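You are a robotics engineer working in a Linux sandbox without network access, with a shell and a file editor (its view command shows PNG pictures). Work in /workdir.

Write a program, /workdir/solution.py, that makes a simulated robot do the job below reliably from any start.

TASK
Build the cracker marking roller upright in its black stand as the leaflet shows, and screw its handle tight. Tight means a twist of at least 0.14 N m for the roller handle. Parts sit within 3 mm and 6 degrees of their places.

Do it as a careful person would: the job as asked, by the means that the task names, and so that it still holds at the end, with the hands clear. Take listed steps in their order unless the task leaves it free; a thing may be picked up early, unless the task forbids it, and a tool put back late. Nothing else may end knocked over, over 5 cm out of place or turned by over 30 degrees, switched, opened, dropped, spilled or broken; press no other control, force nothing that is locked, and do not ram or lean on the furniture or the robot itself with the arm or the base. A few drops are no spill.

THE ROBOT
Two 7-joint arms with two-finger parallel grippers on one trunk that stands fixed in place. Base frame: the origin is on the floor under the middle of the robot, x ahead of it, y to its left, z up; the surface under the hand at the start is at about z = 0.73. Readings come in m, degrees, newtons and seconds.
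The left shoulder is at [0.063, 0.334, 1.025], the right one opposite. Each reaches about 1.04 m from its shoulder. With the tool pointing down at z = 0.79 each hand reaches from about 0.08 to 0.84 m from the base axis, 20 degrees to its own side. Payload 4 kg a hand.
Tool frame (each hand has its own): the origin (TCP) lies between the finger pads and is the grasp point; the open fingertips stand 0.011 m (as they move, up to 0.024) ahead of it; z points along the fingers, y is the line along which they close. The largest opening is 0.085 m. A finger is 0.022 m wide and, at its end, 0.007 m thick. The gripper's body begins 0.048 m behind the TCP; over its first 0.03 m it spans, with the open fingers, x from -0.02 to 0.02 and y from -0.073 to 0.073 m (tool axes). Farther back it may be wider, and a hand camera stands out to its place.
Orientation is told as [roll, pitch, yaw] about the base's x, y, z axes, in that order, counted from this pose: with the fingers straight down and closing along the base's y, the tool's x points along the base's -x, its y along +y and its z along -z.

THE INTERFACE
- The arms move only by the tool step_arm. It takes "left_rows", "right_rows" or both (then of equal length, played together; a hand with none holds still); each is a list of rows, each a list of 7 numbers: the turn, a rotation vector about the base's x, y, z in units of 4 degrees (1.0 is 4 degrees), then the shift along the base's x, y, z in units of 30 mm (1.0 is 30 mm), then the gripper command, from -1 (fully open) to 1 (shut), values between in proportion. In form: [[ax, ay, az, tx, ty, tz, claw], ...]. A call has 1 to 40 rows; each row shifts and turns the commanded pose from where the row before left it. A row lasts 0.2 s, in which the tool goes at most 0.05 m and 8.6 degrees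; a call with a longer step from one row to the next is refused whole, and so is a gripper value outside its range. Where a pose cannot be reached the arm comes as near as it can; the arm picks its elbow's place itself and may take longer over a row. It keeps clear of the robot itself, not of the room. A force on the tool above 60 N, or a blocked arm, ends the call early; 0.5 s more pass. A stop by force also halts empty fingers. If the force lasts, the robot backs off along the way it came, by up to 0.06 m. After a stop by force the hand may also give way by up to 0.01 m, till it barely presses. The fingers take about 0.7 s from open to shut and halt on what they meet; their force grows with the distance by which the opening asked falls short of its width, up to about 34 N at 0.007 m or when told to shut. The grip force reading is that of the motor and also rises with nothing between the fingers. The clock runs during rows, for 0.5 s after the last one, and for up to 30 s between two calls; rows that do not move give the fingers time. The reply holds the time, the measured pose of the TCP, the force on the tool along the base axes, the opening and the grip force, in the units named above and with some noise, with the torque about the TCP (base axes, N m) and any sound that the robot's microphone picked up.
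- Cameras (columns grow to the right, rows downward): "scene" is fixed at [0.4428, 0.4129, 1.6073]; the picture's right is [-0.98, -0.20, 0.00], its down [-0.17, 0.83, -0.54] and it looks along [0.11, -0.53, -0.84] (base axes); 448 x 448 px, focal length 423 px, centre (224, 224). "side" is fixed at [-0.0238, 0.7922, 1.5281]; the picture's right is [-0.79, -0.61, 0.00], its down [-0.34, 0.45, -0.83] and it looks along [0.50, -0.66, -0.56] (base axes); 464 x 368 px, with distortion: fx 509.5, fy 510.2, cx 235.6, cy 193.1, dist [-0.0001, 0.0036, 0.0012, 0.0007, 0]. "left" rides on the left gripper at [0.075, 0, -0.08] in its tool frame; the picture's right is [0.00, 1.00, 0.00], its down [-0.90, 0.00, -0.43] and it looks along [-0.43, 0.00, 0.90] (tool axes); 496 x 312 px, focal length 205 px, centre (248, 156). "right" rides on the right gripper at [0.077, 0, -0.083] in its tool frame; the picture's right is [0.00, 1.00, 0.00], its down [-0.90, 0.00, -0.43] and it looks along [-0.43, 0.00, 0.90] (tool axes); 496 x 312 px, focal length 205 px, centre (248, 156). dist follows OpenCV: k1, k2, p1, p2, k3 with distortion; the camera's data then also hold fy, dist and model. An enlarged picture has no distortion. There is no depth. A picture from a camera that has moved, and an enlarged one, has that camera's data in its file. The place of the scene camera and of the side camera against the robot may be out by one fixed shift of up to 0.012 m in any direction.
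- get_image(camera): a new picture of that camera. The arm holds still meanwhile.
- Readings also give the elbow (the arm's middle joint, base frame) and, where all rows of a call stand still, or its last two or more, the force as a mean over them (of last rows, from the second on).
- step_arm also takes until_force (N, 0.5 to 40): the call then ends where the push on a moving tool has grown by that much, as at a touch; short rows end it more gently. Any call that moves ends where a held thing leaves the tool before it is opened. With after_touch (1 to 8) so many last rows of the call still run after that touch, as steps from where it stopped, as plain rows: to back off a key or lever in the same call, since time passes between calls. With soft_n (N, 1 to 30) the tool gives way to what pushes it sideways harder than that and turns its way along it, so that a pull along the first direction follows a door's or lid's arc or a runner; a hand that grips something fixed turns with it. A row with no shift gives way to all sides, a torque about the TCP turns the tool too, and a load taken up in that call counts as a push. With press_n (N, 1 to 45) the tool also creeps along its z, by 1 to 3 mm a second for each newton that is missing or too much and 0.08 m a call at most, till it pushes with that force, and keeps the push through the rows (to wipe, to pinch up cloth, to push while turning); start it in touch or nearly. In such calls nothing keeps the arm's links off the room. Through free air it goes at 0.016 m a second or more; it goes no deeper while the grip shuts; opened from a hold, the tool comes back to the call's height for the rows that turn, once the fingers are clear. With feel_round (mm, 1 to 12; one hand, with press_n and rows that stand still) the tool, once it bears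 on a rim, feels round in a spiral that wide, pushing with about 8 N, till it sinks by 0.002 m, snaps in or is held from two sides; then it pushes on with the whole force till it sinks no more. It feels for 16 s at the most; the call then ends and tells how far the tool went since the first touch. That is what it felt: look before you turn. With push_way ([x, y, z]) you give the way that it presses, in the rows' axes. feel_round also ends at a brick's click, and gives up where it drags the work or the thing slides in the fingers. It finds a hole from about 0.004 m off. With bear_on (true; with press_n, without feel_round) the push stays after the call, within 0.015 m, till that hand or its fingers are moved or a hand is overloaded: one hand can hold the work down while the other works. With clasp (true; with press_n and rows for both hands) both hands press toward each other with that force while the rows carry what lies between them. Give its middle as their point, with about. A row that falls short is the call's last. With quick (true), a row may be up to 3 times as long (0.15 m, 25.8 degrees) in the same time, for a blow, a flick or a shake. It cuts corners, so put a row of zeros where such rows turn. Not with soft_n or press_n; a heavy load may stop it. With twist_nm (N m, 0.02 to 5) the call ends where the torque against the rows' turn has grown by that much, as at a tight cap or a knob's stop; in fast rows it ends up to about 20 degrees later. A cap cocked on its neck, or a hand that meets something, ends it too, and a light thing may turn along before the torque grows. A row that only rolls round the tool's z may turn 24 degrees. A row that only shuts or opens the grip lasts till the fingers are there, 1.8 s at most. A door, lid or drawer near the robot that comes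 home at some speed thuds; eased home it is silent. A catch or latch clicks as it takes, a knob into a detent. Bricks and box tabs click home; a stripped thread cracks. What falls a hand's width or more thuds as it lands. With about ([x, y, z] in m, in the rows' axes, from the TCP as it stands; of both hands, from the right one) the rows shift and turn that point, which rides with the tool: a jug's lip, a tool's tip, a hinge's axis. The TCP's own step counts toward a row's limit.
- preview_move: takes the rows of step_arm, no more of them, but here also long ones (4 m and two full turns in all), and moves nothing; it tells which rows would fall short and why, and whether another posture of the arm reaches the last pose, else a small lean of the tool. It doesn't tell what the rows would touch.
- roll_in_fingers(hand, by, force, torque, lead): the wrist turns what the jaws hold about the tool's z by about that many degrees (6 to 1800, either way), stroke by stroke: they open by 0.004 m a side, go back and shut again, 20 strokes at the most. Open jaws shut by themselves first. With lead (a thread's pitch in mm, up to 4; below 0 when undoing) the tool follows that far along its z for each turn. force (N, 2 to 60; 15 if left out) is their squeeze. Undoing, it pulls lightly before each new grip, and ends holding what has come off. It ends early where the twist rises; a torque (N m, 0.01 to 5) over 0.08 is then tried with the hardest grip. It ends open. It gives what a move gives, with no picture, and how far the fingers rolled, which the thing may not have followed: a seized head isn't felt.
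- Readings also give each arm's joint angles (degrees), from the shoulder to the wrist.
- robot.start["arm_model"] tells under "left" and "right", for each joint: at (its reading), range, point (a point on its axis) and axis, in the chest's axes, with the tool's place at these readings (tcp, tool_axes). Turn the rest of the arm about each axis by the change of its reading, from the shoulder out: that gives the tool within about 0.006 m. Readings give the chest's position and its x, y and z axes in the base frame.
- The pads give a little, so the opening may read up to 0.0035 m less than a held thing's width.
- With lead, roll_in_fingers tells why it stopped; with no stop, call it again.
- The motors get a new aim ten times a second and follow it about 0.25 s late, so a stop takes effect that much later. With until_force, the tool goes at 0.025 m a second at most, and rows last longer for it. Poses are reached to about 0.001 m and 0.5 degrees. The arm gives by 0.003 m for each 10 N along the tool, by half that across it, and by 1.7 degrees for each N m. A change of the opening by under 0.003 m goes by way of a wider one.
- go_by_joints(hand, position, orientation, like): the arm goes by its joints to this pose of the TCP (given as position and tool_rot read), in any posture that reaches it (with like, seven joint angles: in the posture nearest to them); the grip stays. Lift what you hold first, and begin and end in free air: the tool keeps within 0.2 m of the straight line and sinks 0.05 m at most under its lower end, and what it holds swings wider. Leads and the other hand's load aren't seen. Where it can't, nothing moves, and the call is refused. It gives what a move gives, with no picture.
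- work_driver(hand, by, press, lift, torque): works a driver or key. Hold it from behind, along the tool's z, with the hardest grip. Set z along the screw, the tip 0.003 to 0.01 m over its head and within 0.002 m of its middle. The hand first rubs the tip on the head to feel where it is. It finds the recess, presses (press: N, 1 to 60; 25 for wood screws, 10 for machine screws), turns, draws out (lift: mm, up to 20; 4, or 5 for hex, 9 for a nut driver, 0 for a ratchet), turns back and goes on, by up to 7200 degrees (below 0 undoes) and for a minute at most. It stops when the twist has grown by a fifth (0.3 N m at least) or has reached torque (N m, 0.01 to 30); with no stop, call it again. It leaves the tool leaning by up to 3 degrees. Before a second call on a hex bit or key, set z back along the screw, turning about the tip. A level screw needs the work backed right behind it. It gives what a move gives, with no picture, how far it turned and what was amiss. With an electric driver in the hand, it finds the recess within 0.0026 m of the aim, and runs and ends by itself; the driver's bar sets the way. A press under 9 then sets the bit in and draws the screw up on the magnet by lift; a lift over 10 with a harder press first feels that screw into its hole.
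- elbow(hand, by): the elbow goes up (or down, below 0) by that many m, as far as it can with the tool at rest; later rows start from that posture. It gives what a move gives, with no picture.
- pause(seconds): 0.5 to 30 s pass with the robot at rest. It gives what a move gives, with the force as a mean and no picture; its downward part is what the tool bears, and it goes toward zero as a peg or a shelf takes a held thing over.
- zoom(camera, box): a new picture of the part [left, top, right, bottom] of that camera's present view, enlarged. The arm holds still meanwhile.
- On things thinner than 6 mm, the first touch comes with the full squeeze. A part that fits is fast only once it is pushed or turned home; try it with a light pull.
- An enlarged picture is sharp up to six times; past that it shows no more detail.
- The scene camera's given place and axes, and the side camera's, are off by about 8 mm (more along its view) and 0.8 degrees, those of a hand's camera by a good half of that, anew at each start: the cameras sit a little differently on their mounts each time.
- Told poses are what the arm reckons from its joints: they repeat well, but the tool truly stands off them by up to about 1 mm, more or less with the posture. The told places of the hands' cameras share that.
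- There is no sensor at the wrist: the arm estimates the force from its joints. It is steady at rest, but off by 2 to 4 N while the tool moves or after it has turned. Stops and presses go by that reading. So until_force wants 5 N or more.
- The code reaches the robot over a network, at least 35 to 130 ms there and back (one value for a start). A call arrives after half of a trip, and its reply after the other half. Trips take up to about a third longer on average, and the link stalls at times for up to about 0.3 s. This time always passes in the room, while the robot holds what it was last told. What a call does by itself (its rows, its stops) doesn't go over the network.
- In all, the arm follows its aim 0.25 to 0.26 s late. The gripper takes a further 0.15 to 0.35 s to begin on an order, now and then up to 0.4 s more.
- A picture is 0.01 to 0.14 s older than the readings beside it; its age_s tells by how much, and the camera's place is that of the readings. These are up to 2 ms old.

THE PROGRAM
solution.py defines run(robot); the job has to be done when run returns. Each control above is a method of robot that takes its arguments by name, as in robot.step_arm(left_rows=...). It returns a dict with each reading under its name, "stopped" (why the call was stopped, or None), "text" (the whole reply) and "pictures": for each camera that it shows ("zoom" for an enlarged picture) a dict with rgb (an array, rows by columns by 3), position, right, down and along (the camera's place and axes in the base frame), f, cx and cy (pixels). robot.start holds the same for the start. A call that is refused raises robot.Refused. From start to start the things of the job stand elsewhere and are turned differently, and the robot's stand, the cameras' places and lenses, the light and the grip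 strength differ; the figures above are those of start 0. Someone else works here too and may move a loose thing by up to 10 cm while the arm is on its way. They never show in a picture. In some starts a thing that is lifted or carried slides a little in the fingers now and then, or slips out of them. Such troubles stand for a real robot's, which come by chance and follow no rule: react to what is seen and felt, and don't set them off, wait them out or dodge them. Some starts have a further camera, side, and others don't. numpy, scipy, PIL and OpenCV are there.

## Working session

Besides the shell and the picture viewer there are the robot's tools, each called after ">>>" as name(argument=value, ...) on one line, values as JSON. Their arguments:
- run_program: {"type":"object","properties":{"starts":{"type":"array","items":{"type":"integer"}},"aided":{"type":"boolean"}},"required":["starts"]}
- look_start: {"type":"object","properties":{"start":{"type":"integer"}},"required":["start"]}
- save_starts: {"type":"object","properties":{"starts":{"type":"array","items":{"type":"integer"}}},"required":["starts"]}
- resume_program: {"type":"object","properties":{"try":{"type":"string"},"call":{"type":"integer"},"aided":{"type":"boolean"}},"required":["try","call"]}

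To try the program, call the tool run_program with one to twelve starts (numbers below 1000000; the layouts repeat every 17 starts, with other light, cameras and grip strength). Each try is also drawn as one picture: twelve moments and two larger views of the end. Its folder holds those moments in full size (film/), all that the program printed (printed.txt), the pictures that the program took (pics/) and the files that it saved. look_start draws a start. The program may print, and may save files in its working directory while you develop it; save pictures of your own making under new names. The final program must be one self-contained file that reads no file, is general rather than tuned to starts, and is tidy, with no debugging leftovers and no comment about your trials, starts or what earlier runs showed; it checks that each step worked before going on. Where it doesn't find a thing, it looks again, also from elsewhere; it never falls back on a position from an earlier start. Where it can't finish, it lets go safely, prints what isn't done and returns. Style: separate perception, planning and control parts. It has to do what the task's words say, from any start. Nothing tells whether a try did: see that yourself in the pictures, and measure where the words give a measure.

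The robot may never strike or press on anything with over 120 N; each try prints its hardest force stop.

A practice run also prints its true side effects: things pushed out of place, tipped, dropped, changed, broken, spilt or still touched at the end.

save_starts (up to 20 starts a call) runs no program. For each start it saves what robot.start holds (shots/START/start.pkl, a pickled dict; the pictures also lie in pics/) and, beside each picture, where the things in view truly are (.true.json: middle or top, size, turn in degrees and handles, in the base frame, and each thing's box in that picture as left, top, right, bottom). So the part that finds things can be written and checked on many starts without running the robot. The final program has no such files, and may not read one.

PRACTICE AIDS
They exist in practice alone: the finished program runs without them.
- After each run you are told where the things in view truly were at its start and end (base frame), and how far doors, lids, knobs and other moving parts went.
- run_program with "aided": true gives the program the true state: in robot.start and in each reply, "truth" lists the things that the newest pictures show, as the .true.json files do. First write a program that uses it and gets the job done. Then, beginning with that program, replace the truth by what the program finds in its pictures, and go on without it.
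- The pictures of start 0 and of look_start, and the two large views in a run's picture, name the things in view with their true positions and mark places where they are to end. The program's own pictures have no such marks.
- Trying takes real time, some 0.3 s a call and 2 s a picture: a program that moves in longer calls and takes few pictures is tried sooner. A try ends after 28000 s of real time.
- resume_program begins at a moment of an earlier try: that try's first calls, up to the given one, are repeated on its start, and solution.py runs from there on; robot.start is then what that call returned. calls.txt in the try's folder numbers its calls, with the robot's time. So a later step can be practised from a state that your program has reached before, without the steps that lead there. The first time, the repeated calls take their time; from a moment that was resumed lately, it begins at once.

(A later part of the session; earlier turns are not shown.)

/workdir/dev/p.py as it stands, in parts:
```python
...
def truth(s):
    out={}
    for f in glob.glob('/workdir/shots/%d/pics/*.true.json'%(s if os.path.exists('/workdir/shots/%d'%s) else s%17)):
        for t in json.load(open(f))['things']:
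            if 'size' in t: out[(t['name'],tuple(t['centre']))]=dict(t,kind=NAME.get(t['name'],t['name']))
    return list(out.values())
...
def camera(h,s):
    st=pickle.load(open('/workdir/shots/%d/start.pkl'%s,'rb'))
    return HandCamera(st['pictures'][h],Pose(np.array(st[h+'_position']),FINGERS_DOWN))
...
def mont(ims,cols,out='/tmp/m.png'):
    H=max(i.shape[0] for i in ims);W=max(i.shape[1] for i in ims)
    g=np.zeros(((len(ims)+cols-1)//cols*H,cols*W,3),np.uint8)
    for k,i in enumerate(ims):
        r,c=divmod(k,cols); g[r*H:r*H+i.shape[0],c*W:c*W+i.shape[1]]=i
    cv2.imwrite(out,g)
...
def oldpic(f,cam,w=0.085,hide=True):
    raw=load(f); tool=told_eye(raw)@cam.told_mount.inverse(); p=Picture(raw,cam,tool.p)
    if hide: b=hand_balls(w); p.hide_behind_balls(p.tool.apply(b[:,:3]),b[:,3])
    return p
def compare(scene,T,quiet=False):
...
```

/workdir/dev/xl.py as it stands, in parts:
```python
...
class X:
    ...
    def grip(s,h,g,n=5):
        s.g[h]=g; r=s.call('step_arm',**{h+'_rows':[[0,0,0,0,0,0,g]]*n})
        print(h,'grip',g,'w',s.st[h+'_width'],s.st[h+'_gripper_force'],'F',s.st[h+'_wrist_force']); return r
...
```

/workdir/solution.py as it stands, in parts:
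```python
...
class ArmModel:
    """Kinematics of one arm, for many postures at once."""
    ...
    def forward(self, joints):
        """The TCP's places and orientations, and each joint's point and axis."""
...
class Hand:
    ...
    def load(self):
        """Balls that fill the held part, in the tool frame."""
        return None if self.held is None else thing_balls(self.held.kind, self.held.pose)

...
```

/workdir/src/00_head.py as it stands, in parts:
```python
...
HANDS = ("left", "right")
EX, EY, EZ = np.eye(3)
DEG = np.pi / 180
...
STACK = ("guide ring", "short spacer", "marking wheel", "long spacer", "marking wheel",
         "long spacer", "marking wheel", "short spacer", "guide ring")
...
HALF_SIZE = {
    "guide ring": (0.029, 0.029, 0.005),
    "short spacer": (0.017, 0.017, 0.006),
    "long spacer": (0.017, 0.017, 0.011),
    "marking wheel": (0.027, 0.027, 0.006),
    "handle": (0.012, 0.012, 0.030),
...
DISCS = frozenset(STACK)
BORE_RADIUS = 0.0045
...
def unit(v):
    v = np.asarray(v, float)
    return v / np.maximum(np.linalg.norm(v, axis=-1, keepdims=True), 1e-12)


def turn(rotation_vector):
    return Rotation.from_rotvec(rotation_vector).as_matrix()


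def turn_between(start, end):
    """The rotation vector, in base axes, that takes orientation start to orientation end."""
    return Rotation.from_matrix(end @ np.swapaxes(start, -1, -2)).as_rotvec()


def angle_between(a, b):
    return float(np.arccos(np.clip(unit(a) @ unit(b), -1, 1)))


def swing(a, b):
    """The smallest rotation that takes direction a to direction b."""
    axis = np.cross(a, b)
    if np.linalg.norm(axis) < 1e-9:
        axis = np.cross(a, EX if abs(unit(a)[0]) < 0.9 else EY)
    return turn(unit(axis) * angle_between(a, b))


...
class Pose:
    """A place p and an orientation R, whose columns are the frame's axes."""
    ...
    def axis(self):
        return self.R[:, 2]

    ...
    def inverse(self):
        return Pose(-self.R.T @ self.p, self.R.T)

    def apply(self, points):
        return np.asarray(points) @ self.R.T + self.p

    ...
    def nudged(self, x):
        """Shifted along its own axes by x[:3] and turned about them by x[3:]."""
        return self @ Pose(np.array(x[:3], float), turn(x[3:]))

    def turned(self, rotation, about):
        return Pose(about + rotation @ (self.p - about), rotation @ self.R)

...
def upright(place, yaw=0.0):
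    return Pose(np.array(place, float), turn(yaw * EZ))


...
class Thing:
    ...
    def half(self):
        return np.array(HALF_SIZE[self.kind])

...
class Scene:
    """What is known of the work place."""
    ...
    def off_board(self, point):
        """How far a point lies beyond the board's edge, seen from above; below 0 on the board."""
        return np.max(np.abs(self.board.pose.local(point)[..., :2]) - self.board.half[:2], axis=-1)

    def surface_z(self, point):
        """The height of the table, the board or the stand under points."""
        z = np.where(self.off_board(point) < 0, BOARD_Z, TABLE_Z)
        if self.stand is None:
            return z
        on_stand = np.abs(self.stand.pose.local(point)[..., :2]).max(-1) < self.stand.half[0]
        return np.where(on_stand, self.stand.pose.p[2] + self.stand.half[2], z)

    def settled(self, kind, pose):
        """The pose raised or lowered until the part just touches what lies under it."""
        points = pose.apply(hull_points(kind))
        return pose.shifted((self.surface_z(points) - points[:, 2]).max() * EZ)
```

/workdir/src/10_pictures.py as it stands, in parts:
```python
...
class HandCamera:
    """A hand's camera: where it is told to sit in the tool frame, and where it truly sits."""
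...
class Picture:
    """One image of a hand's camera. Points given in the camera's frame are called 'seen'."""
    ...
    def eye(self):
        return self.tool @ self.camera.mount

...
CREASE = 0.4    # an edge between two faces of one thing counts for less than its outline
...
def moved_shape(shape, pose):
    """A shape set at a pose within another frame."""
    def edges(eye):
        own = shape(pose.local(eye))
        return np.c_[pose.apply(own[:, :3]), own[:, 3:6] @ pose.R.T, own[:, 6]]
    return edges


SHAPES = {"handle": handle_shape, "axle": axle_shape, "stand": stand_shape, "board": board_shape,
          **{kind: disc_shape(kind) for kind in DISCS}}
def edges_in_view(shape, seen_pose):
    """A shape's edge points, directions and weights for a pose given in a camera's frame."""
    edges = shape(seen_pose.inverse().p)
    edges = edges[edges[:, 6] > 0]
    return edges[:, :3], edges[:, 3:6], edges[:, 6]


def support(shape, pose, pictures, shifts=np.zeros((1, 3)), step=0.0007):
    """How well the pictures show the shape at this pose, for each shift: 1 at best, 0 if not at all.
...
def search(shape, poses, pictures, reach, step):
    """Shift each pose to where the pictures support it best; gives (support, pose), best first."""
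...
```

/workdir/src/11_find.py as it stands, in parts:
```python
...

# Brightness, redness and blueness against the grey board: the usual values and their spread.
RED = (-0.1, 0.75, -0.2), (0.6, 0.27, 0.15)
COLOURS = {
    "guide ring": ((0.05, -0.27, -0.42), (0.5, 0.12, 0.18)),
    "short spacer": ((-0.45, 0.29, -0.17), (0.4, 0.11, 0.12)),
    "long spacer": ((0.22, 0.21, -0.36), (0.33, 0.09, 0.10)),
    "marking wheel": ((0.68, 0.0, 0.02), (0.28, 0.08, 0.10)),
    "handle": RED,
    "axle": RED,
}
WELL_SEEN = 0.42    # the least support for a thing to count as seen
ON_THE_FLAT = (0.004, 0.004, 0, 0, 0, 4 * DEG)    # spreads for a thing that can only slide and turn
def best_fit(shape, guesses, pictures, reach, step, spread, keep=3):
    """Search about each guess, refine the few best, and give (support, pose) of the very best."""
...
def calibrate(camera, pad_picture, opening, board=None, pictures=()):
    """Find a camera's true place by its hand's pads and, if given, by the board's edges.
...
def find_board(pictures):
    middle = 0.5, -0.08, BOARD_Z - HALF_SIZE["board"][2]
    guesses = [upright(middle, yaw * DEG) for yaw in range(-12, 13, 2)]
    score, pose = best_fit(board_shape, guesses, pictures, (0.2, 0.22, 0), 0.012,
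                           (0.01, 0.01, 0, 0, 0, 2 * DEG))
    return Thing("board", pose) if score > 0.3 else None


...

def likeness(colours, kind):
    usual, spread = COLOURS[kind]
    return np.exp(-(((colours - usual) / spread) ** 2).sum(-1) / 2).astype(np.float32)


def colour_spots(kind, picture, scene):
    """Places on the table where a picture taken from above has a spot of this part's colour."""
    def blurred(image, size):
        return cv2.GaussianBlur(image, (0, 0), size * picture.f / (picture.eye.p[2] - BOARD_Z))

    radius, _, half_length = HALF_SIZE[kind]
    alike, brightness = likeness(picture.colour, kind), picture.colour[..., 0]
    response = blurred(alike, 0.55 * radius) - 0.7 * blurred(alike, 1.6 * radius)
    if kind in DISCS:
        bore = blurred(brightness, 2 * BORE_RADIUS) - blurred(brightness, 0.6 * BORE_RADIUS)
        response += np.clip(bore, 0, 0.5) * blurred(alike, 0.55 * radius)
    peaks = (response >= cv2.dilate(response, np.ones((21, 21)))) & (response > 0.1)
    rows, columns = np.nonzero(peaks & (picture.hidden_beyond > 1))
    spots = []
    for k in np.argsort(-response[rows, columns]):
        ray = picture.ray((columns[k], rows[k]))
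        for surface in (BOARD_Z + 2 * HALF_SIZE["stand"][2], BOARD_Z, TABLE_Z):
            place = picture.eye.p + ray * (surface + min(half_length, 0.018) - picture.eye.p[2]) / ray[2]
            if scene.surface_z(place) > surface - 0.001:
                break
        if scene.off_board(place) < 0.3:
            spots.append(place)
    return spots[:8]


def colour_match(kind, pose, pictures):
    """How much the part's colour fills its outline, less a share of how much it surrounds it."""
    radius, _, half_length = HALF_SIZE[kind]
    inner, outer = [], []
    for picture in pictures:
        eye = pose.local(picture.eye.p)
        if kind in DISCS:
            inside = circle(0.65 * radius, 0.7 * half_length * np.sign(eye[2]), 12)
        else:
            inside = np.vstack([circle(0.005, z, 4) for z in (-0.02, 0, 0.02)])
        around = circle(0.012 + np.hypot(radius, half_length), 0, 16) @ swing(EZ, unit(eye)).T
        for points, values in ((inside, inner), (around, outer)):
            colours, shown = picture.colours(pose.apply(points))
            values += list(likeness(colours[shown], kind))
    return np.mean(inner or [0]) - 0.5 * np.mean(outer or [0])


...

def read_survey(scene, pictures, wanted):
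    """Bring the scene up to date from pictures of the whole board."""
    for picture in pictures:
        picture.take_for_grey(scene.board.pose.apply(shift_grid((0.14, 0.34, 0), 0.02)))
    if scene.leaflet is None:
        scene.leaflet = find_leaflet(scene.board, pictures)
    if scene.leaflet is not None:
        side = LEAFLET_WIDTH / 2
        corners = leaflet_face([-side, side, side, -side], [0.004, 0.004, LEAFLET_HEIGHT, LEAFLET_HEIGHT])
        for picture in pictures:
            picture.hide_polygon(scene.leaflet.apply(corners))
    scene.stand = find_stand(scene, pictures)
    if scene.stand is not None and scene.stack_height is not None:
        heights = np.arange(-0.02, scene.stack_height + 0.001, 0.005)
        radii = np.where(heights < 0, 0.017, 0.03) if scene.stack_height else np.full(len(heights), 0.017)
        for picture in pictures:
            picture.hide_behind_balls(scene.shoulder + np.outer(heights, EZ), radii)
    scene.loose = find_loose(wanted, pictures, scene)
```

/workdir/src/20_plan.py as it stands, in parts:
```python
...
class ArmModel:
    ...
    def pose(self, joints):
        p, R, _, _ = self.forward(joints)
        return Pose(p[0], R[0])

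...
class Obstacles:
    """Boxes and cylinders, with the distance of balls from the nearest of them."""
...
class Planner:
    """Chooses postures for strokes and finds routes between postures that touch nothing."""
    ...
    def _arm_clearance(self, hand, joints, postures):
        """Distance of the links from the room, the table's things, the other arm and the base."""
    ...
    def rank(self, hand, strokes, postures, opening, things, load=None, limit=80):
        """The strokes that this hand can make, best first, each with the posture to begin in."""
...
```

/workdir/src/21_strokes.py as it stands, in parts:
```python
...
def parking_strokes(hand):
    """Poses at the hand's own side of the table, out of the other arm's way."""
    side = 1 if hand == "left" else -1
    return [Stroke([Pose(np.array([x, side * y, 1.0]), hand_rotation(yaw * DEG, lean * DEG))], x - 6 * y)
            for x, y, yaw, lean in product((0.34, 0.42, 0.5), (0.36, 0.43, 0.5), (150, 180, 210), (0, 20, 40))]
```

View /workdir/runs/018_start19/film.png

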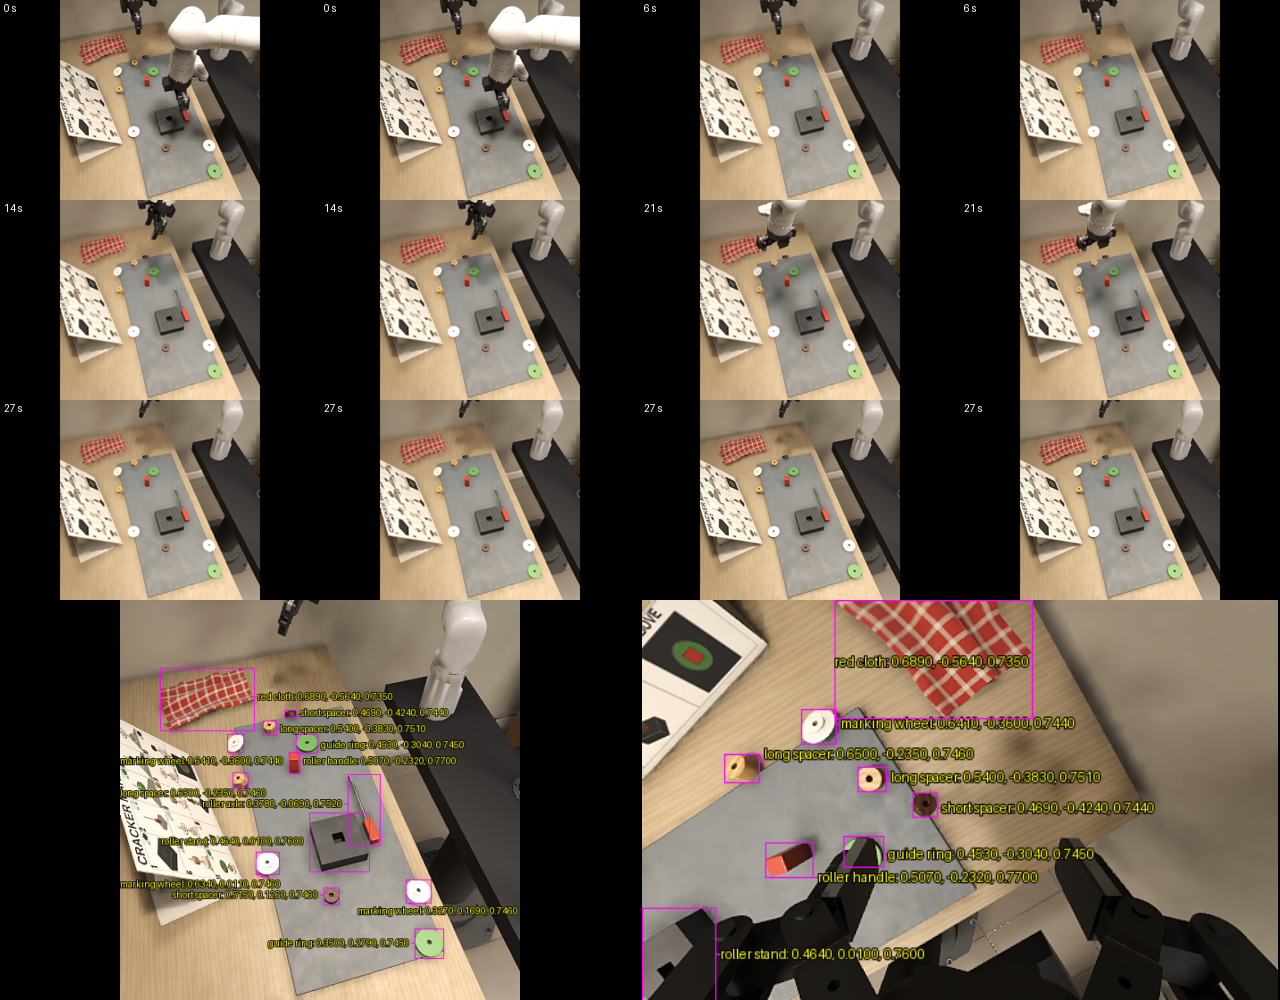

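```bash
cd /workdir && cat > /tmp/main2.py <<'EOF'
def run(robot):
    np.set_printoptions(precision=3,suppress=True,linewidth=200)
    st=robot.start
    print([k for k in st])
    import pickle
    s0=pickle.load(open('/workdir/shots/19/start.pkl','rb'))
    arm=ArmModel(s0,'right')
    q=np.radians(st['right_joint angles']); p,R,pts,ax=arm.forward(q)
    print(st['right_position'],st['right_tool_rot'],st['right_joint angles'],st['right_wrist_force']); print(pts[0]); print(st['text'][:300])
    robot.get_image(camera='scene')
    try: robot.get_image(camera='side')
    except Exception as e: print(e)
EOF
cat src/*.py /tmp/main2.py > solution.py; python3 -c "
import json
for t in json.load(open('shots/19/pics/000_scene.true.json'))['things']: print(t['name'],t.get('centre'),t.get('size'),t.get('yaw'))
" | grep -v -e spacer -e wheel -e ring
```

```text
roller stand [0.464, 0.01, 0.76] [0.11, 0.11, 0.04] -91.0
roller axle [0.378, -0.069, 0.752] [0.024, 0.024, 0.2] 88.0
roller handle [0.507, -0.232, 0.77] [0.024, 0.024, 0.06] 165.0
grey prep board [0.478, -0.059, 0.735] [0.72, 0.32, 0.01] -90.0
red cloth [0.689, -0.564, 0.735] None None
leaflet [0.827, -0.138, 0.863] [0.42, 0.193, 0.265] -80.0
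```

>>> resume_program(try="018_start19", call=12)

```text
start 19: the program ran to its end; ended at 27 s after 2 calls; force stops 0; side effects: none; picture: runs/019_start19/film.png
truly, at the start (base frame, m): roller stand middle [0.464, 0.01, 0.76], turned -91.0 degrees; roller axle middle [0.378, -0.069, 0.752], turned 88.0 degrees; guide ring middle [0.453, -0.304, 0.745], turned -46.0 degrees; short spacer middle [0.515, 0.126, 0.746], turned 10.0 degrees; marking wheel middle [0.327, 0.169, 0.746], turned 28.0 degrees; long spacer middle [0.54, -0.383, 0.751], turned -72.0 degrees; marking wheel middle [0.641, -0.36, 0.744], turned -115.0 degrees; long spacer middle [0.65, -0.235, 0.746], turned 166.0 degrees; marking wheel middle [0.634, 0.011, 0.746], turned -145.0 degrees; short spacer middle [0.469, -0.424, 0.744], turned -169.0 degrees; guide ring middle [0.35, 0.279, 0.745], turned -151.0 degrees; roller handle middle [0.507, -0.232, 0.77], turned 165.0 degrees; grey prep board middle [0.478, -0.059, 0.735], turned -90.0 degrees; red cloth middle [0.689, -0.564, 0.735], its own corners [[0.824, -0.494, 0.731], [0.817, -0.639, 0.731], [0.567, -0.665, 0.731], [0.559, -0.528, 0.731]], 56% lying open; leaflet middle [0.827, -0.138, 0.863], turned -80.0 degrees
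truly, at the end (base frame, m): roller stand middle [0.464, 0.01, 0.76], turned -91.0 degrees; roller axle middle [0.378, -0.069, 0.752], turned 88.0 degrees; guide ring middle [0.453, -0.304, 0.745], turned -46.0 degrees; short spacer middle [0.515, 0.126, 0.746], turned 10.0 degrees; marking wheel middle [0.327, 0.169, 0.746], turned 28.0 degrees; long spacer middle [0.54, -0.383, 0.751], turned -72.0 degrees; marking wheel middle [0.641, -0.36, 0.744], turned -115.0 degrees; long spacer middle [0.65, -0.235, 0.746], turned 166.0 degrees; marking wheel middle [0.634, 0.011, 0.746], turned -145.0 degrees; short spacer middle [0.469, -0.424, 0.744], turned -169.0 degrees; guide ring middle [0.35, 0.279, 0.745], turned -151.0 degrees; roller handle middle [0.507, -0.232, 0.77], turned 165.0 degrees; red cloth middle [0.689, -0.564, 0.735], its own corners [[0.824, -0.494, 0.731], [0.817, -0.639, 0.731], [0.567, -0.665, 0.731], [0.559, -0.528, 0.731]], 56% lying open
['stopped', 'text', 't', 'left_position', 'left_tool_rot', 'left_wrist_force', 'left_torque', 'left_width', 'left_gripper_force', 'left_joint angles', 'left_elbow', 'right_position', 'right_tool_rot', 'right_wrist_force', 'right_torque', 'right_width', 'right_gripper_force', 'right_joint angles', 'right_elbow', 'the right forearm leant on something, up to 22 N', 'chest position', 'chest axes', 'stops so far', 'stopped (right hand)', 'pictures', 'arm_model']
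[0.4475, -0.4754, 1.0098] [-0.8, 18.2, 147.3] [-15.1, 5.1, 3.1, 111.4, 4.8, 45.9, -17.3] [4.1, 2.9, 3.4]
[[ 0.06  -0.33   0.896]
 [ 0.059 -0.335  1.025]
 [ 0.075 -0.346  1.234]
 [ 0.095 -0.345  1.444]
 [ 0.274 -0.398  1.351]
 [ 0.364 -0.427  1.304]
 [ 0.409 -0.453  1.144]]
t: 27.1
left_position: [0.3404, 0.5002, 1.0]
left_tool_rot: [0.0, 0.0, 149.7]
left_wrist_force: [-3.1, 4.0, -1.2]
left_torque: [-0.33, -0.8, -0.05]
left_width: 0.0853
left_gripper_force: 0.1
left_joint angles: [-31.1, 6.0, 0.4, 109.2, 0.0, 64.9, 61.8]
left_elbow: [0.095, 0.3571, 1.443]
right_positio
```

```bash
cd /workdir && ls runs/018_start19/pics; cat > /tmp/t8.py <<'EOF'
exec(open('/workdir/dev/p.py').read())
for s in (19,22,26,31):
    fs=sorted(glob.glob('runs/018_start%d/pics/*zoom.png'%s)); cam=camera('right',s)
    F=oldpic(fs[0],cam,hide=False); calibrate(cam,F,0.085); A=oldpic(fs[1],cam)
    b=find_board([A]); print(s,b.pose.p,[t['centre'] for t in truth(s) if t['kind']=='board'])
    st=pickle.load(open('/workdir/shots/%d/start.pkl'%s,'rb'))
    sc=Scene(board=b); pl=Planner(st,sc)
    post={'left':np.radians([-31.1, 6.0, 0.4, 109.2, 0.0, 64.9, 61.8]),'right':np.radians([-15.1, 5.1, 3.1, 111.4, 4.8, 45.9, -17.3])}
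    r=pl.rank('right',parking_strokes('right'),post,0.085,Obstacles())[0]
    print(r.poses[0].p,np.degrees(r.joints).round(),pl.arms['right'].forward(r.joints)[2][0,5], pl._arm_clearance('right',post['right'][None],post))
EOF
python3 /tmp/t8.py
```

```text
000_left.json
000_left.png
000_right.json
000_right.png
000_scene.json
000_scene.png
000_side.json
000_side.png
007_zoom.json
007_zoom.png
008_zoom.json
008_zoom.png
009_right.json
009_right.png
013_zoom.json
013_zoom.png
014_right.json
014_right.png
19 [ 0.55  -0.058  0.735] [[0.478, -0.059, 0.735]]
[ 0.42 -0.43  1.  ] [-10.  -0.  -0. 120.  10.  42. -26.] [ 0.3284 -0.3773  1.2909] [-0.0132]
22 [ 0.5823 -0.0465  0.735 ] [[0.582, -0.048, 0.735]]
[ 0.42 -0.43  1.  ] [-10.  -0.  -0. 120.  10.  42. -26.] [ 0.3283 -0.3773  1.2908] [-0.0246]
26 [ 0.4734 -0.1698  0.735 ] [[0.478, -0.175, 0.735]]
[ 0.42 -0.5   1.  ] [-23.   3.   1. 117.   3.  41.  -8.] [ 0.3283 -0.4472  1.2908] [0.0805]
31 [ 0.468  -0.1969  0.735 ] [[0.383, -0.115, 0.735]]
[ 0.42 -0.5   1.  ] [-23.   3.   1. 117.   3.  41.  -8.] [ 0.3282 -0.4472  1.2908] [0.1048]
```

```bash
cd /workdir && cat > /tmp/t9.py <<'EOF'
exec(open('/workdir/dev/p.py').read())
ims=[]
for s in [*range(20),21,22,24,26,29,30,31,35]:
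    st=pickle.load(open('/workdir/shots/%d/start.pkl'%s,'rb')); raw=dict(st['pictures']['scene'])
    if 'dist' in raw:
        K=np.array([[raw['f'],0,raw['cx']],[0,raw['fy'],raw['cy']],[0,0,1]]); K2=K.copy(); K2[1,1]=raw['f']
        raw['rgb']=cv2.undistort(raw['rgb'],K,np.array(raw['dist']),None,K2)
    cam=HandCamera(raw,Pose(np.zeros(3))); p=Picture(raw,cam,np.zeros(3)); t=time.time()
    b=find_board([p]); T=[t for t in truth(s) if t['kind']=='board'][0]
    print(s,raw['rgb'].shape,round(raw['f']),np.round(raw['position'],2),'dist' in raw,None if b is None else (((b.pose.p-T['centre'])*1000).round()[:2],round(np.degrees(turn_between(np.eye(3),b.pose.R))[2]-T['yaw']-90,1),support(board_shape,b.pose,[p]).round(2)),'%.1f'%(time.time()-t))
mont([cv2.imread(f) for f in sorted(glob.glob('runs/018_start22/pics/*zoom.png'))],3)
EOF
python3 /tmp/t9.py
```

```text
0 (448, 448, 3) 423 [0.44 0.41 1.61] False (array([-2.,  2.]), np.float64(-0.0), array([0.67])) 0.3
1 (448, 448, 3) 469 [ 0.72 -0.55  1.62] False (array([-11.,   1.]), np.float64(-0.3), array([0.6])) 0.3
2 (448, 448, 3) 615 [0.37 1.34 1.78] False (array([-0.,  3.]), np.float64(-0.9), array([0.58])) 0.3
3 (448, 448, 3) 615 [0.17 1.31 1.76] False (array([-20.,  43.]), np.float64(-0.8), array([0.42])) 0.3
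4 (448, 448, 3) 444 [0.3  0.55 1.42] False (array([-0.,  8.]), np.float64(0.0), array([0.65])) 0.3
5 (448, 448, 3) 615 [0.82 0.78 1.77] False (array([ 0., 14.]), np.float64(0.4), array([0.37])) 0.3
6 (448, 448, 3) 488 [0.04 0.29 1.65] False (array([5., 6.]), np.float64(0.4), array([0.75])) 0.3
7 (448, 448, 3) 534 [0.36 0.5  1.59] False (array([10., 16.]), np.float64(0.7), array([0.46])) 0.3
8 (448, 448, 3) 399 [0.28 0.59 1.43] False (array([-14.,   4.]), np.float64(-1.5), array([0.44])) 0.3
9 (448, 448, 3) 615 [0.74 0.81 1.57] False (array([-20., -15.]), np.float64(0.0), array([0.66])) 0.3
10 (448, 448, 3) 505 [0.23 0.65 1.42] False (array([-3.,  1.]), np.float64(-0.2), array([0.46])) 0.3
11 (448, 448, 3) 503 [0.34 0.61 1.42] False (array([-17.,   6.]), np.float64(-0.4), array([0.56])) 0.3
12 (448, 448, 3) 514 [0.18 0.68 1.35] False (array([ 2., -3.]), np.float64(-0.1), array([0.59])) 0.3
13 (448, 448, 3) 477 [0.87 0.4  1.48] False (array([-3.,  5.]), np.float64(-0.3), array([0.72])) 0.3
14 (448, 448, 3) 615 [-0.76  0.55  1.87] False (array([-4., 90.]), np.float64(0.3), array([0.34])) 0.3
15 (448, 448, 3) 411 [0.83 0.52 1.51] False (array([-1., 11.]), np.float64(0.1), array([0.52])) 0.3
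16 (448, 448, 3) 451 [0.41 0.66 1.45] False (array([ 0., -1.]), np.float64(0.2), array([0.62])) 0.3
17 (448, 448, 3) 395 [0.46 0.59 1.44] False (array([ 3., 18.]), np.float64(0.5), array([0.67])) 0.3
18 (448, 448, 3) 435 [0.72 0.5  1.35] False (array([ 3., -5.]), np.float64(0.2), array([0.8])) 0.3
19 (448, 448, 3) 482 [0.63 0.43 1.66] False (array([  1., -19.]), np.float64(0.1), array([0.48])) 0.3
21 (448, 448, 3) 478 [0.81 0.39 1.56] False (array([ 5., -3.]), np.float64(0.3), array([0.68])) 0.3
22 (448, 448, 3) 429 [0.95 0.58 1.34] False (array([10., -1.]), np.float64(0.0), array([0.72])) 0.3
24 (448, 448, 3) 435 [0.44 0.59 1.51] False (array([ 3., 21.]), np.float64(0.8), array([0.45])) 0.3
26 (448, 448, 3) 392 [ 0.65 -0.65  1.59] False (array([ 7., -7.]), np.float64(0.0), array([0.55])) 0.3
29 (448, 448, 3) 547 [0.15 0.67 1.42] False (array([ 12., -18.]), np.float64(0.4), array([0.66])) 0.3
30 (448, 448, 3) 615 [0.96 0.54 1.81] False (array([12.,  4.]), np.float64(0.2), array([0.56])) 0.3
31 (448, 448, 3) 547 [-0.    0.34  1.56] False (array([-3.,  3.]), np.float64(0.1), array([0.65])) 0.3
35 (448, 448, 3) 615 [0.8  0.72 1.63] False (array([-10., -22.]), np.float64(-0.3), array([0.79])) 0.3
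```

View /tmp/m.png

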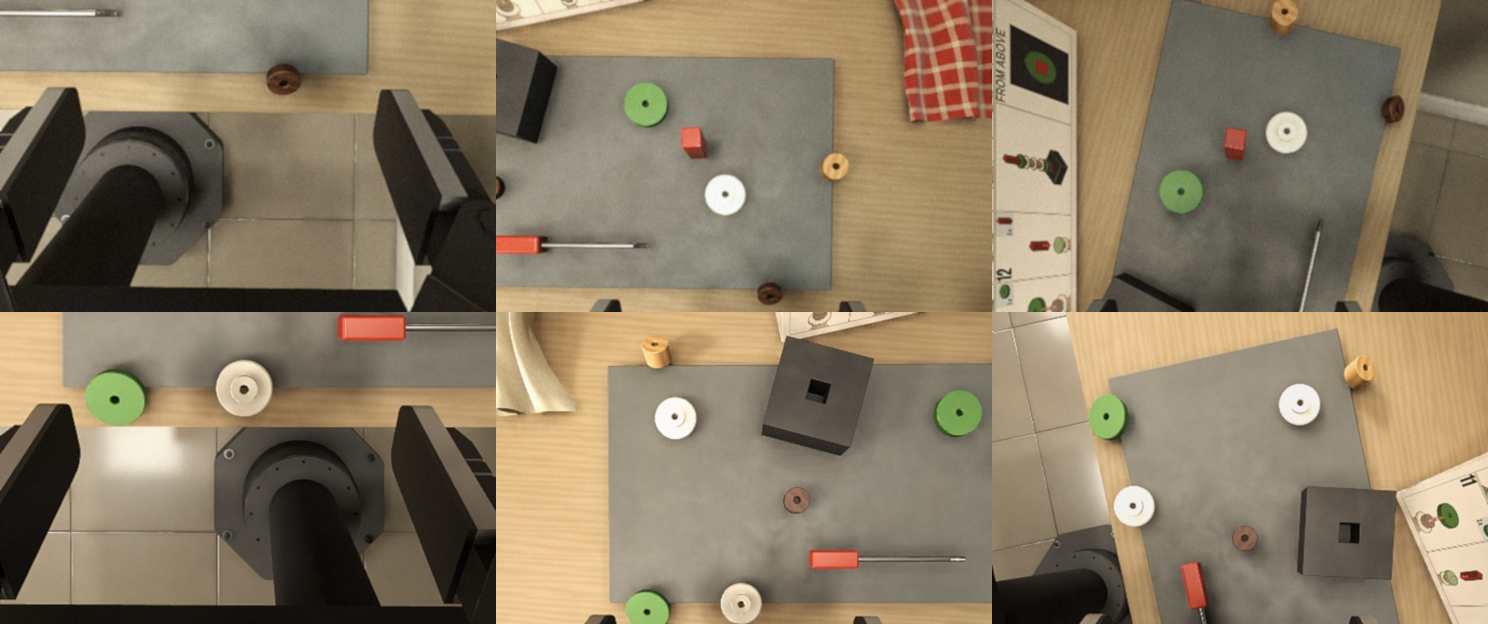

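```bash
cd /workdir && python3 - <<'EOF'
import re
s=open('src/11_find.py').read()
a=s.index('# Brightness, redness'); b=s.index('WELL_SEEN')
s=s[:a]+'''# Brightness, redness and blueness against the grey board: the usual values and their spread.
RED = [((-0.1, 0.75, -0.2), (0.6, 0.27, 0.15)), ((0.35, 0.38, -0.08), (0.35, 0.12, 0.07))]
COLOURS = {
    "guide ring": [((0.05, -0.27, -0.42), (0.6, 0.12, 0.18))],
    "short spacer": [((-0.65, 0.32, -0.19), (0.55, 0.13, 0.13))],
    "long spacer": [((0.18, 0.22, -0.37), (0.4, 0.10, 0.12))],
    "marking wheel": [((0.62, 0.02, -0.02), (0.33, 0.08, 0.11))],
    "handle": RED,
    "axle": RED,
}
'''+s[b:]
a=s.index('def likeness'); b=s.index('def colour_spots')
s=s[:a]+'''def likeness(colours, kind):
    distances = [(((colours - usual) / spread) ** 2).sum(-1) for usual, spread in COLOURS[kind]]
    return np.exp(-np.min(distances, 0) / 2).astype(np.float32)


'''+s[b:]
a=s.index('def colour_match'); b=s.index('def read_survey')
s=s[:a]+'''def body_shape(kind):
    """The shape of a part's coloured body, that is without the axle's rod."""
    return handle_shape if kind == "axle" else SHAPES[kind]


def colour_match(kind, pose, pictures):
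    """How much the part's colour fills its outline, and how much it lies round it (0 to 1)."""
    inner, outer = [], []
    for picture in pictures:
        points, _, weights = edges_in_view(body_shape(kind), picture.eye.inverse() @ pose)
        outline = points[(weights > CREASE) & (np.hypot(*points[:, :2].T) > 2 * BORE_RADIUS)]
        for scale, values in ((0.5, inner), (0.8, inner), (1.3, outer), (1.8, outer)):
            colours, shown = picture.colours(pose.apply(scale * outline))
            values += list(likeness(colours[shown], kind))
    return np.mean(inner or [0]), np.mean(outer or [0])


def resting_poses(kind, place, scene):
    """The ways in which a part can lie at a place: level, or sloping down from an edge."""
    def direction(yaw):
        return scene.board.pose.R @ turn(yaw * DEG * EZ)

    if kind in DISCS:
        step = (HALF_SIZE[kind][0] + 0.012) * EX
        downhill = [yaw for yaw in range(0, 360, 45) if scene.surface_z(place + direction(yaw) @ step)
                    < scene.surface_z(place - direction(yaw) @ step)]
        stances = [(0, 0), *product((18, 34), downhill)]
        stances += [(90, yaw) for yaw in range(0, 180, 20) if "spacer" in kind]
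    else:
        stances = [(90, yaw) for yaw in range(0, 180, 12)]
        stances += [(0, yaw) for yaw in range(0, 90, 15) if kind == "handle"]
    return [scene.settled(kind, Pose(place, direction(yaw) @ turn(tilt * DEG * EY))) for tilt, yaw in stances]


def fit_resting(kind, guesses, pictures, scene, reach, step):
    """The best pose of a part that rests on something; one that lies almost level is set level."""
    shape = body_shape(kind)
    spread = np.array([0.003, 0.003, 0.003, 6 * DEG, 6 * DEG, 0 if kind in DISCS else 5 * DEG])
    score, pose = best_fit(shape, guesses, pictures, (reach, reach, 0), step, spread)
    upmost = np.abs(pose.R[2]).argmax()
    up = pose.R[:, upmost] * np.sign(pose.R[2, upmost])
    if kind in DISCS and upmost != 2:
        up = unit(EZ - pose.axis * pose.axis[2])
    if angle_between(up, EZ) < 14 * DEG:
        to_part = Pose(np.zeros(3), swing(up, EZ) @ pose.R)
        rise = HALF_SIZE[kind][upmost]
        level = upright([*pose.p[:2], scene.surface_z(pose.p) + rise])
        level_score, level = best_fit(moved_shape(shape, to_part), [level], pictures, (0.005, 0.005, 0),
                                      0.001, ON_THE_FLAT)
        if level_score > score - 0.06:
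            return level_score, level @ to_part
    return score, pose


def with_rod(grip, pictures):
    """The pose of a red grip turned toward the end at which a rod is best seen, and its support."""
    guesses = [grip.nudged([0, 0, 0, flip, 0, 0]).turned(turn(yaw * DEG * EZ), grip.p)
               for flip in (0, np.pi) for yaw in np.arange(-4, 4.1, 0.5)]
    return search(rod_shape, guesses, pictures, (0, 0, 0), 0.001)[0]


def sighting(kind, guesses, pictures, scene):
    """How sure a part is to lie near one of the guessed poses (0 if it is not there), and its pose."""
    score, pose = fit_resting(kind, guesses, pictures, scene, 0.015, 0.003)
    inside, around = colour_match(kind, pose, pictures)
    if score < WELL_SEEN or inside < 0.15:
        return 0, pose
    if kind == "axle":
        rod_score, pose = with_rod(pose, pictures)
        score = score + rod_score if rod_score > 0.2 else 0
    return score and score + 0.4 * (inside - around) - max(0, scene.off_board(pose.p) - 0.04), pose


def find_loose(wanted, pictures, scene):
    """The best sightings of the wanted parts, which may name a kind several times."""
    sightings = []
    for kind in sorted(set(wanted)):
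        tried = []
        for place in (spot for picture in pictures for spot in colour_spots(kind, picture, scene)):
            if all(np.linalg.norm(place - other) > 0.012 for other in tried):
                tried.append(place)
                score, pose = sighting(kind, resting_poses(kind, place, scene), pictures, scene)
                sightings.append((score, Thing(kind, pose)))
    things, missing = [], list(wanted)
    for score, thing in sorted(sightings, key=lambda entry: -entry[0]):
        apart = all(np.linalg.norm((thing.pose.p - other.pose.p)[:2]) > 0.85 * (thing.half[0] + other.half[0])
                    for other in things)
        if score > WELL_SEEN and apart and thing.kind in missing:
            missing.remove(thing.kind)
            things.append(thing)
    return things


'''+s[b:]
open('src/11_find.py','w').write(s)
EOF
cat > /tmp/t7.py <<'EOF'
exec(open('/workdir/dev/p.py').read())
from multiprocessing import Pool
def one(s):
    fs=sorted(glob.glob('runs/011_start%d/pics/*zoom.png'%s)); T=truth(s); t=time.time()
    cams={h:camera(h,s) for h in HANDS}; P={}; F={}
    for h,k in (('right',0),('left',3)):
        F[h]=oldpic(fs[k+2],cams[h],hide=False); calibrate(cams[h],F[h],0.085)
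        P[h]=[oldpic(f,cams[h]) for f in fs[k:k+2]]
    pics=P['left']+P['right']; sc=Scene(board=find_board(pics))
    for h in HANDS: calibrate(cams[h],F[h],0.085,sc.board,P[h])
    sc.board=find_board(pics)
    log=[]; global sighting; old=sighting
    def sg(k,g,p,s_):
        r=old(k,g,p,s_); log.append((k,r[0],r[1].p)); return r
    sighting=sg
    read_survey(sc,pics,['axle','handle',*STACK]); sighting=old
    tr=[];fa=[]
    for k,scv,p in log:
        d=min(np.linalg.norm((p-np.array(t_['centre']))[:2]) for t_ in T if t_['kind']==k)
        if scv>0 and d>(0.09 if k=='axle' else 0.02): fa.append((k[:5],round(float(scv),2)))
    for x in sc.loose: tr.append((x.kind[:5],round(float(max(l[1] for l in log if l[2] is x.pose.p)),2)))
    return '%d t %.1f n %d %d %s\n   low %s false %s'%(s,time.time()-t,len(sc.loose),len(log),compare(sc,T,5),sorted(tr,key=lambda e:e[1])[:3],sorted(fa,key=lambda e:-e[1])[:4])
with Pool(2) as p: print('\n'.join(p.map(one,(17,19,21,22,24,26,29,30,31))))
EOF
OMP_NUM_THREADS=1 OPENBLAS_NUM_THREADS=1 python3 /tmp/t7.py
```

```text
17 t 20.7 n 11 101 ['guide r [ 4.9 -5.6  0. ] t0/0', 'short s [ 4.  -5.5  0. ] t0/0', 'handle [ 3.5 -5.4  0. ] t90/90']
   low [('handl', 1.01), ('short', 1.08), ('short', 1.08)] false [('handl', 1.05), ('handl', 1.05), ('axle', 0.87), ('handl', 0.52)]
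19 t 21.4 n 11 103 []
   low [('handl', 0.9), ('short', 0.92), ('long ', 0.99)] false [('handl', 1.1), ('handl', 1.06), ('axle', 0.86), ('axle', 0.83)]
21 t 22.7 n 11 113 []
   low [('long ', 0.9), ('short', 1.08), ('long ', 1.08)] false [('handl', 1.15), ('handl', 1.15), ('axle', 0.97), ('axle', 0.97)]
22 t 22.0 n 11 108 ['stand [ 8.  -1.4  0. ] t0/0', 'axle [ 5.4 -1.4  0. ] t90/90', 'guide r [ 6.6 -1.7  4.5] t0/0', 'short s [ 6.8 -0.1  0. ] t0/0', 'marking [ 7.2 -1.1  0. ] t0/0', 'long sp [ 5.  -2.3  0. ] t0/0', 'marking [ 5.4 -0.9  0. ] t0/0', 'long sp [11.  -0.1  0.2] t23/24', 'marking [ 8.3 -0.1  0. ] t0/0', 'short s [ 5.7 -1.3  4.2] t43/35', 'guide r [ 7.5 -1.2  0. ] t17/16', 'handle [ 6.6 -0.4  0. ] t0/0', 'board [ 7.3 -2.   0. ] t0/0']
   low [('long ', 0.84), ('short', 0.89), ('marki', 0.97)] false [('handl', 1.11), ('handl', 1.11), ('axle', 0.67), ('handl', 0.6)]
24 t 21.3 n 11 92 []
   low [('long ', 0.92), ('long ', 0.94), ('marki', 1.08)] false [('handl', 1.16), ('handl', 1.16), ('axle', 0.85), ('short', 0.56)]
26 t 22.2 n 11 107 []
   low [('long ', 0.91), ('long ', 1.02), ('short', 1.03)] false [('handl', 1.21), ('handl', 1.21), ('axle', 1.04), ('axle', 0.79)]
29 t 22.8 n 11 109 []
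   low [('marki', 0.99), ('long ', 1.03), ('short', 1.04)] false [('handl', 1.18), ('handl', 1.17), ('handl', 1.09), ('axle', 0.87)]
30 t 24.2 n 11 115 []
   low [('long ', 0.92), ('long ', 0.94), ('handl', 1.1)] false [('handl', 1.11), ('handl', 1.11), ('handl', 0.91), ('axle', 0.88)]
31 t 24.2 n 11 110 []
   low [('long ', 0.79), ('long ', 0.83), ('short', 0.9)] false [('handl', 1.08), ('handl', 1.08), ('axle', 0.97), ('axle', 0.97)]
```

```bash
cd /workdir && wc -l dev/*.py && cat dev/xl.py | head -120; tail -30 runs/015_start1/printed.txt | cut -c1-200
```

```text
  41 dev/h.py
  27 dev/kin.py
  12 dev/mont.py
  46 dev/p.py
  13 dev/u.py
  41 dev/xl.py
 180 total
import numpy as np, cv2, pickle
from scipy.spatial.transform import Rotation as Rot
R0=np.diag([-1.,1.,-1.])
def rpy(a): return Rot.from_euler('xyz',a,degrees=True).as_matrix()@R0
def ori(yaw=0,tilt=0):
    # tilt>0: camera side up
    return Rot.from_euler('z',yaw,degrees=True).as_matrix()@Rot.from_euler('y',tilt,degrees=True).as_matrix()@R0
class X:
    def __init__(s,robot):
        s.r=robot; s.st=dict(robot.start); s.g={'left':-1,'right':-1}; s.log=[]
    def call(s,name,**k):
        r=getattr(s.r,name)(**k); s.st.update({a:b for a,b in r.items()}); return r
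    def pose(s,h): return np.array(s.st[h+'_position'],float), rpy(s.st[h+'_tool_rot'])
    def rows(s,h,p,R,v=0.04,w=7.0,g=None):
        p0,Rc=s.pose(h)
        if R is None: R=Rc
        d=np.array(p)-p0; rv=np.degrees(Rot.from_matrix(R@Rc.T).as_rotvec())
        n=int(max(1,np.ceil(np.linalg.norm(d)/v),np.ceil(np.linalg.norm(rv)/w)))
        if g is not None: s.g[h]=g
        return [[*map(float,rv/n/4),*map(float,d/n/0.03),float(s.g[h])]]*n
    def go(s,h,p,R=None,v=0.04,w=7.0,g=None,**k):
        rows=s.rows(h,p,R,v,w,g)
        while rows:
            r=s.call('step_arm',**{h+'_rows':rows[:40]},**k); rows=rows[40:]
            if r['stopped']: print('STOP',r['stopped']); break
        q,Rc=s.pose(h)
        print(h,'at',q,s.st[h+'_tool_rot'],'err',np.round((q-p)*1000,1),'F',s.st[h+'_wrist_force'],'w',s.st[h+'_width'],'J',s.st[h+'_joint angles'])
        return r
    def grip(s,h,g,n=5):
        s.g[h]=g; r=s.call('step_arm',**{h+'_rows':[[0,0,0,0,0,0,g]]*n})
        print(h,'grip',g,'w',s.st[h+'_width'],s.st[h+'_gripper_force'],'F',s.st[h+'_wrist_force']); return r
    def img(s,c): return s.call('get_image',camera=c)['pictures'][c]
    def zoom_at(s,c,P,half,pic=None):
        pic=pic or s.img(c)
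        u,v=proj(pic,P); d=(np.array(P)-pic['position'])@pic['along']; H,W=pic['rgb'].shape[:2]
        hy=half*pic['f']/d; hx=hy*W/H
        b=[max(0,u-hx),max(0,v-hy),min(W,u+hx),min(H,v+hy)]
        return s.call('zoom',camera=c,box=[int(round(x)) for x in b])['pictures']['zoom']
def proj(pic,P):
    d=np.array(P)-pic['position']; z=d@pic['along']
    return np.stack([pic['cx']+pic['f']*(d@pic['right'])/z, pic['cy']+pic['f']*(d@pic['down'])/z],-1)
soft 0.024 6.6
0 None 180 0.024 6.9 [0.7 0.4 1.5] [ 0.28  0.   -0.22] [ 0.5628 -0.112   0.9927] 291.9
  regrip 0.024 7.3 [ -4.  48. -62.  66.  41.  87.  10.] [('stand', 99.0, 0.74, 0), ('axle', -83.0, 0.746, 0), ('handle', -120.0, 0.936, 0)]
1 None 180 0.024 7.3 [ 0.8  0.  -0.1] [ 0.32 -0.1  -0.18] [ 0.5634 -0.1117  0.9919] 308.5
  regrip 0.024 8.2 [ -6.  53. -75.  66.  51.  93.   4.] 
2 None 180 0.024 7.7 [-0.1  0.4  2.2] [ 0.31 -0.19 -0.35] [ 0.5631 -0.1118  0.9928] 325.2
  regrip 0.024 7.3 [ -6.  54. -76.  66.  52.  94.   3.] 
3 None 180 0.024 7.6 [0.1 0.2 0.7] [ 0.24 -0.06 -0.36] [ 0.563  -0.1121  0.9928] 341.6
  regrip 0.024 7.8 [ -6.  55. -79.  66.  54.  95.   2.] [('stand', 99.0, 0.74, 0), ('axle', -83.0, 0.746, 0), ('handle', 60.0, 0.934, 0)]
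4 None 180 0.024 7.9 [ 0.6 -0.2  0. ] [ 0.31  0.11 -0.27] [ 0.5632 -0.1119  0.9919] 360.7
  regrip 0.024 7.8 [ -6.  56. -80.  66.  55.  95.   2.] 
5 None 180 0.024 7.8 [ 1.  -0.7 -0.9] [ 0.22  0.06 -0.22] [ 0.5635 -0.1121  0.9921] 377.6
  regrip 0.024 7.5 [ -7.  57. -82.  66.  56.  97.   1.] 
6 None 180 0.024 7.7 [ 0.3 -0.6  0.8] [ 0.39  0.22 -0.22] [ 0.5629 -0.1116  0.992 ] 393.4
  regrip 0.024 8.0 [ -7.  58. -83.  66.  58.  98.   1.] [('stand', 99.0, 0.74, 0), ('axle', -83.0, 0.746, 0), ('handle', -120.0, 0.932, 0)]
7 stopped in row 4 (right hand): the torque grew by the amount asked; the commanded pose is now the measured one 17 0.024 7.1 [-0.1  0.5 -0.7] [-0.04 -0.13 -0.02] [ 0.5631 -0.1126  0.9927] 404.7
7 None 180 0.0244 7.6 [ 0.3 -1.5  1.7] [ 0.53 -0.03  0.05] [ 0.5633 -0.1118  0.992 ] 415.4
  regrip 0.0244 10.1 [ -7.  58. -84.  66.  58.  98.   0.] 
8 stopped in row 3 (right hand): the torque grew by the amount asked; the commanded pose is now the measured one 5 0.0248 10.5 [-0.1 -0.2 -0.6] [ 0.09 -0.11  0.35] [ 0.563  -0.1119  0.9929] 426.3
0.0248 11.1 [('stand', 99.0, 0.74, 0), ('axle', -83.0, 0.746, 0), ('handle', 57.0, 0.931, 0)]
twist 0.33666666666666667 -0.013333333333333334 0.35 [('stand', 99.0, 0.74, 0), ('axle', -83.0, 0.746, 0), ('handle', 57.0, 0.931, 0)]
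2.7, 65.9, 57.1, 97.0, -4.8]
right_elbow: [0.406, -0.382, 1.258]
right joints allow a turn about the tool's z of: [190.0, -180.0]
chest position: [-0.0001, 0.0001, 1.0248]
chest axes: [[1.0, 0.0, 0.0], [0.0, 1.0, 0.0], [0.0, 0.0, 1.0]]
hardest press of base, trunk or arm so far: 31 N
stops so far: 2
```

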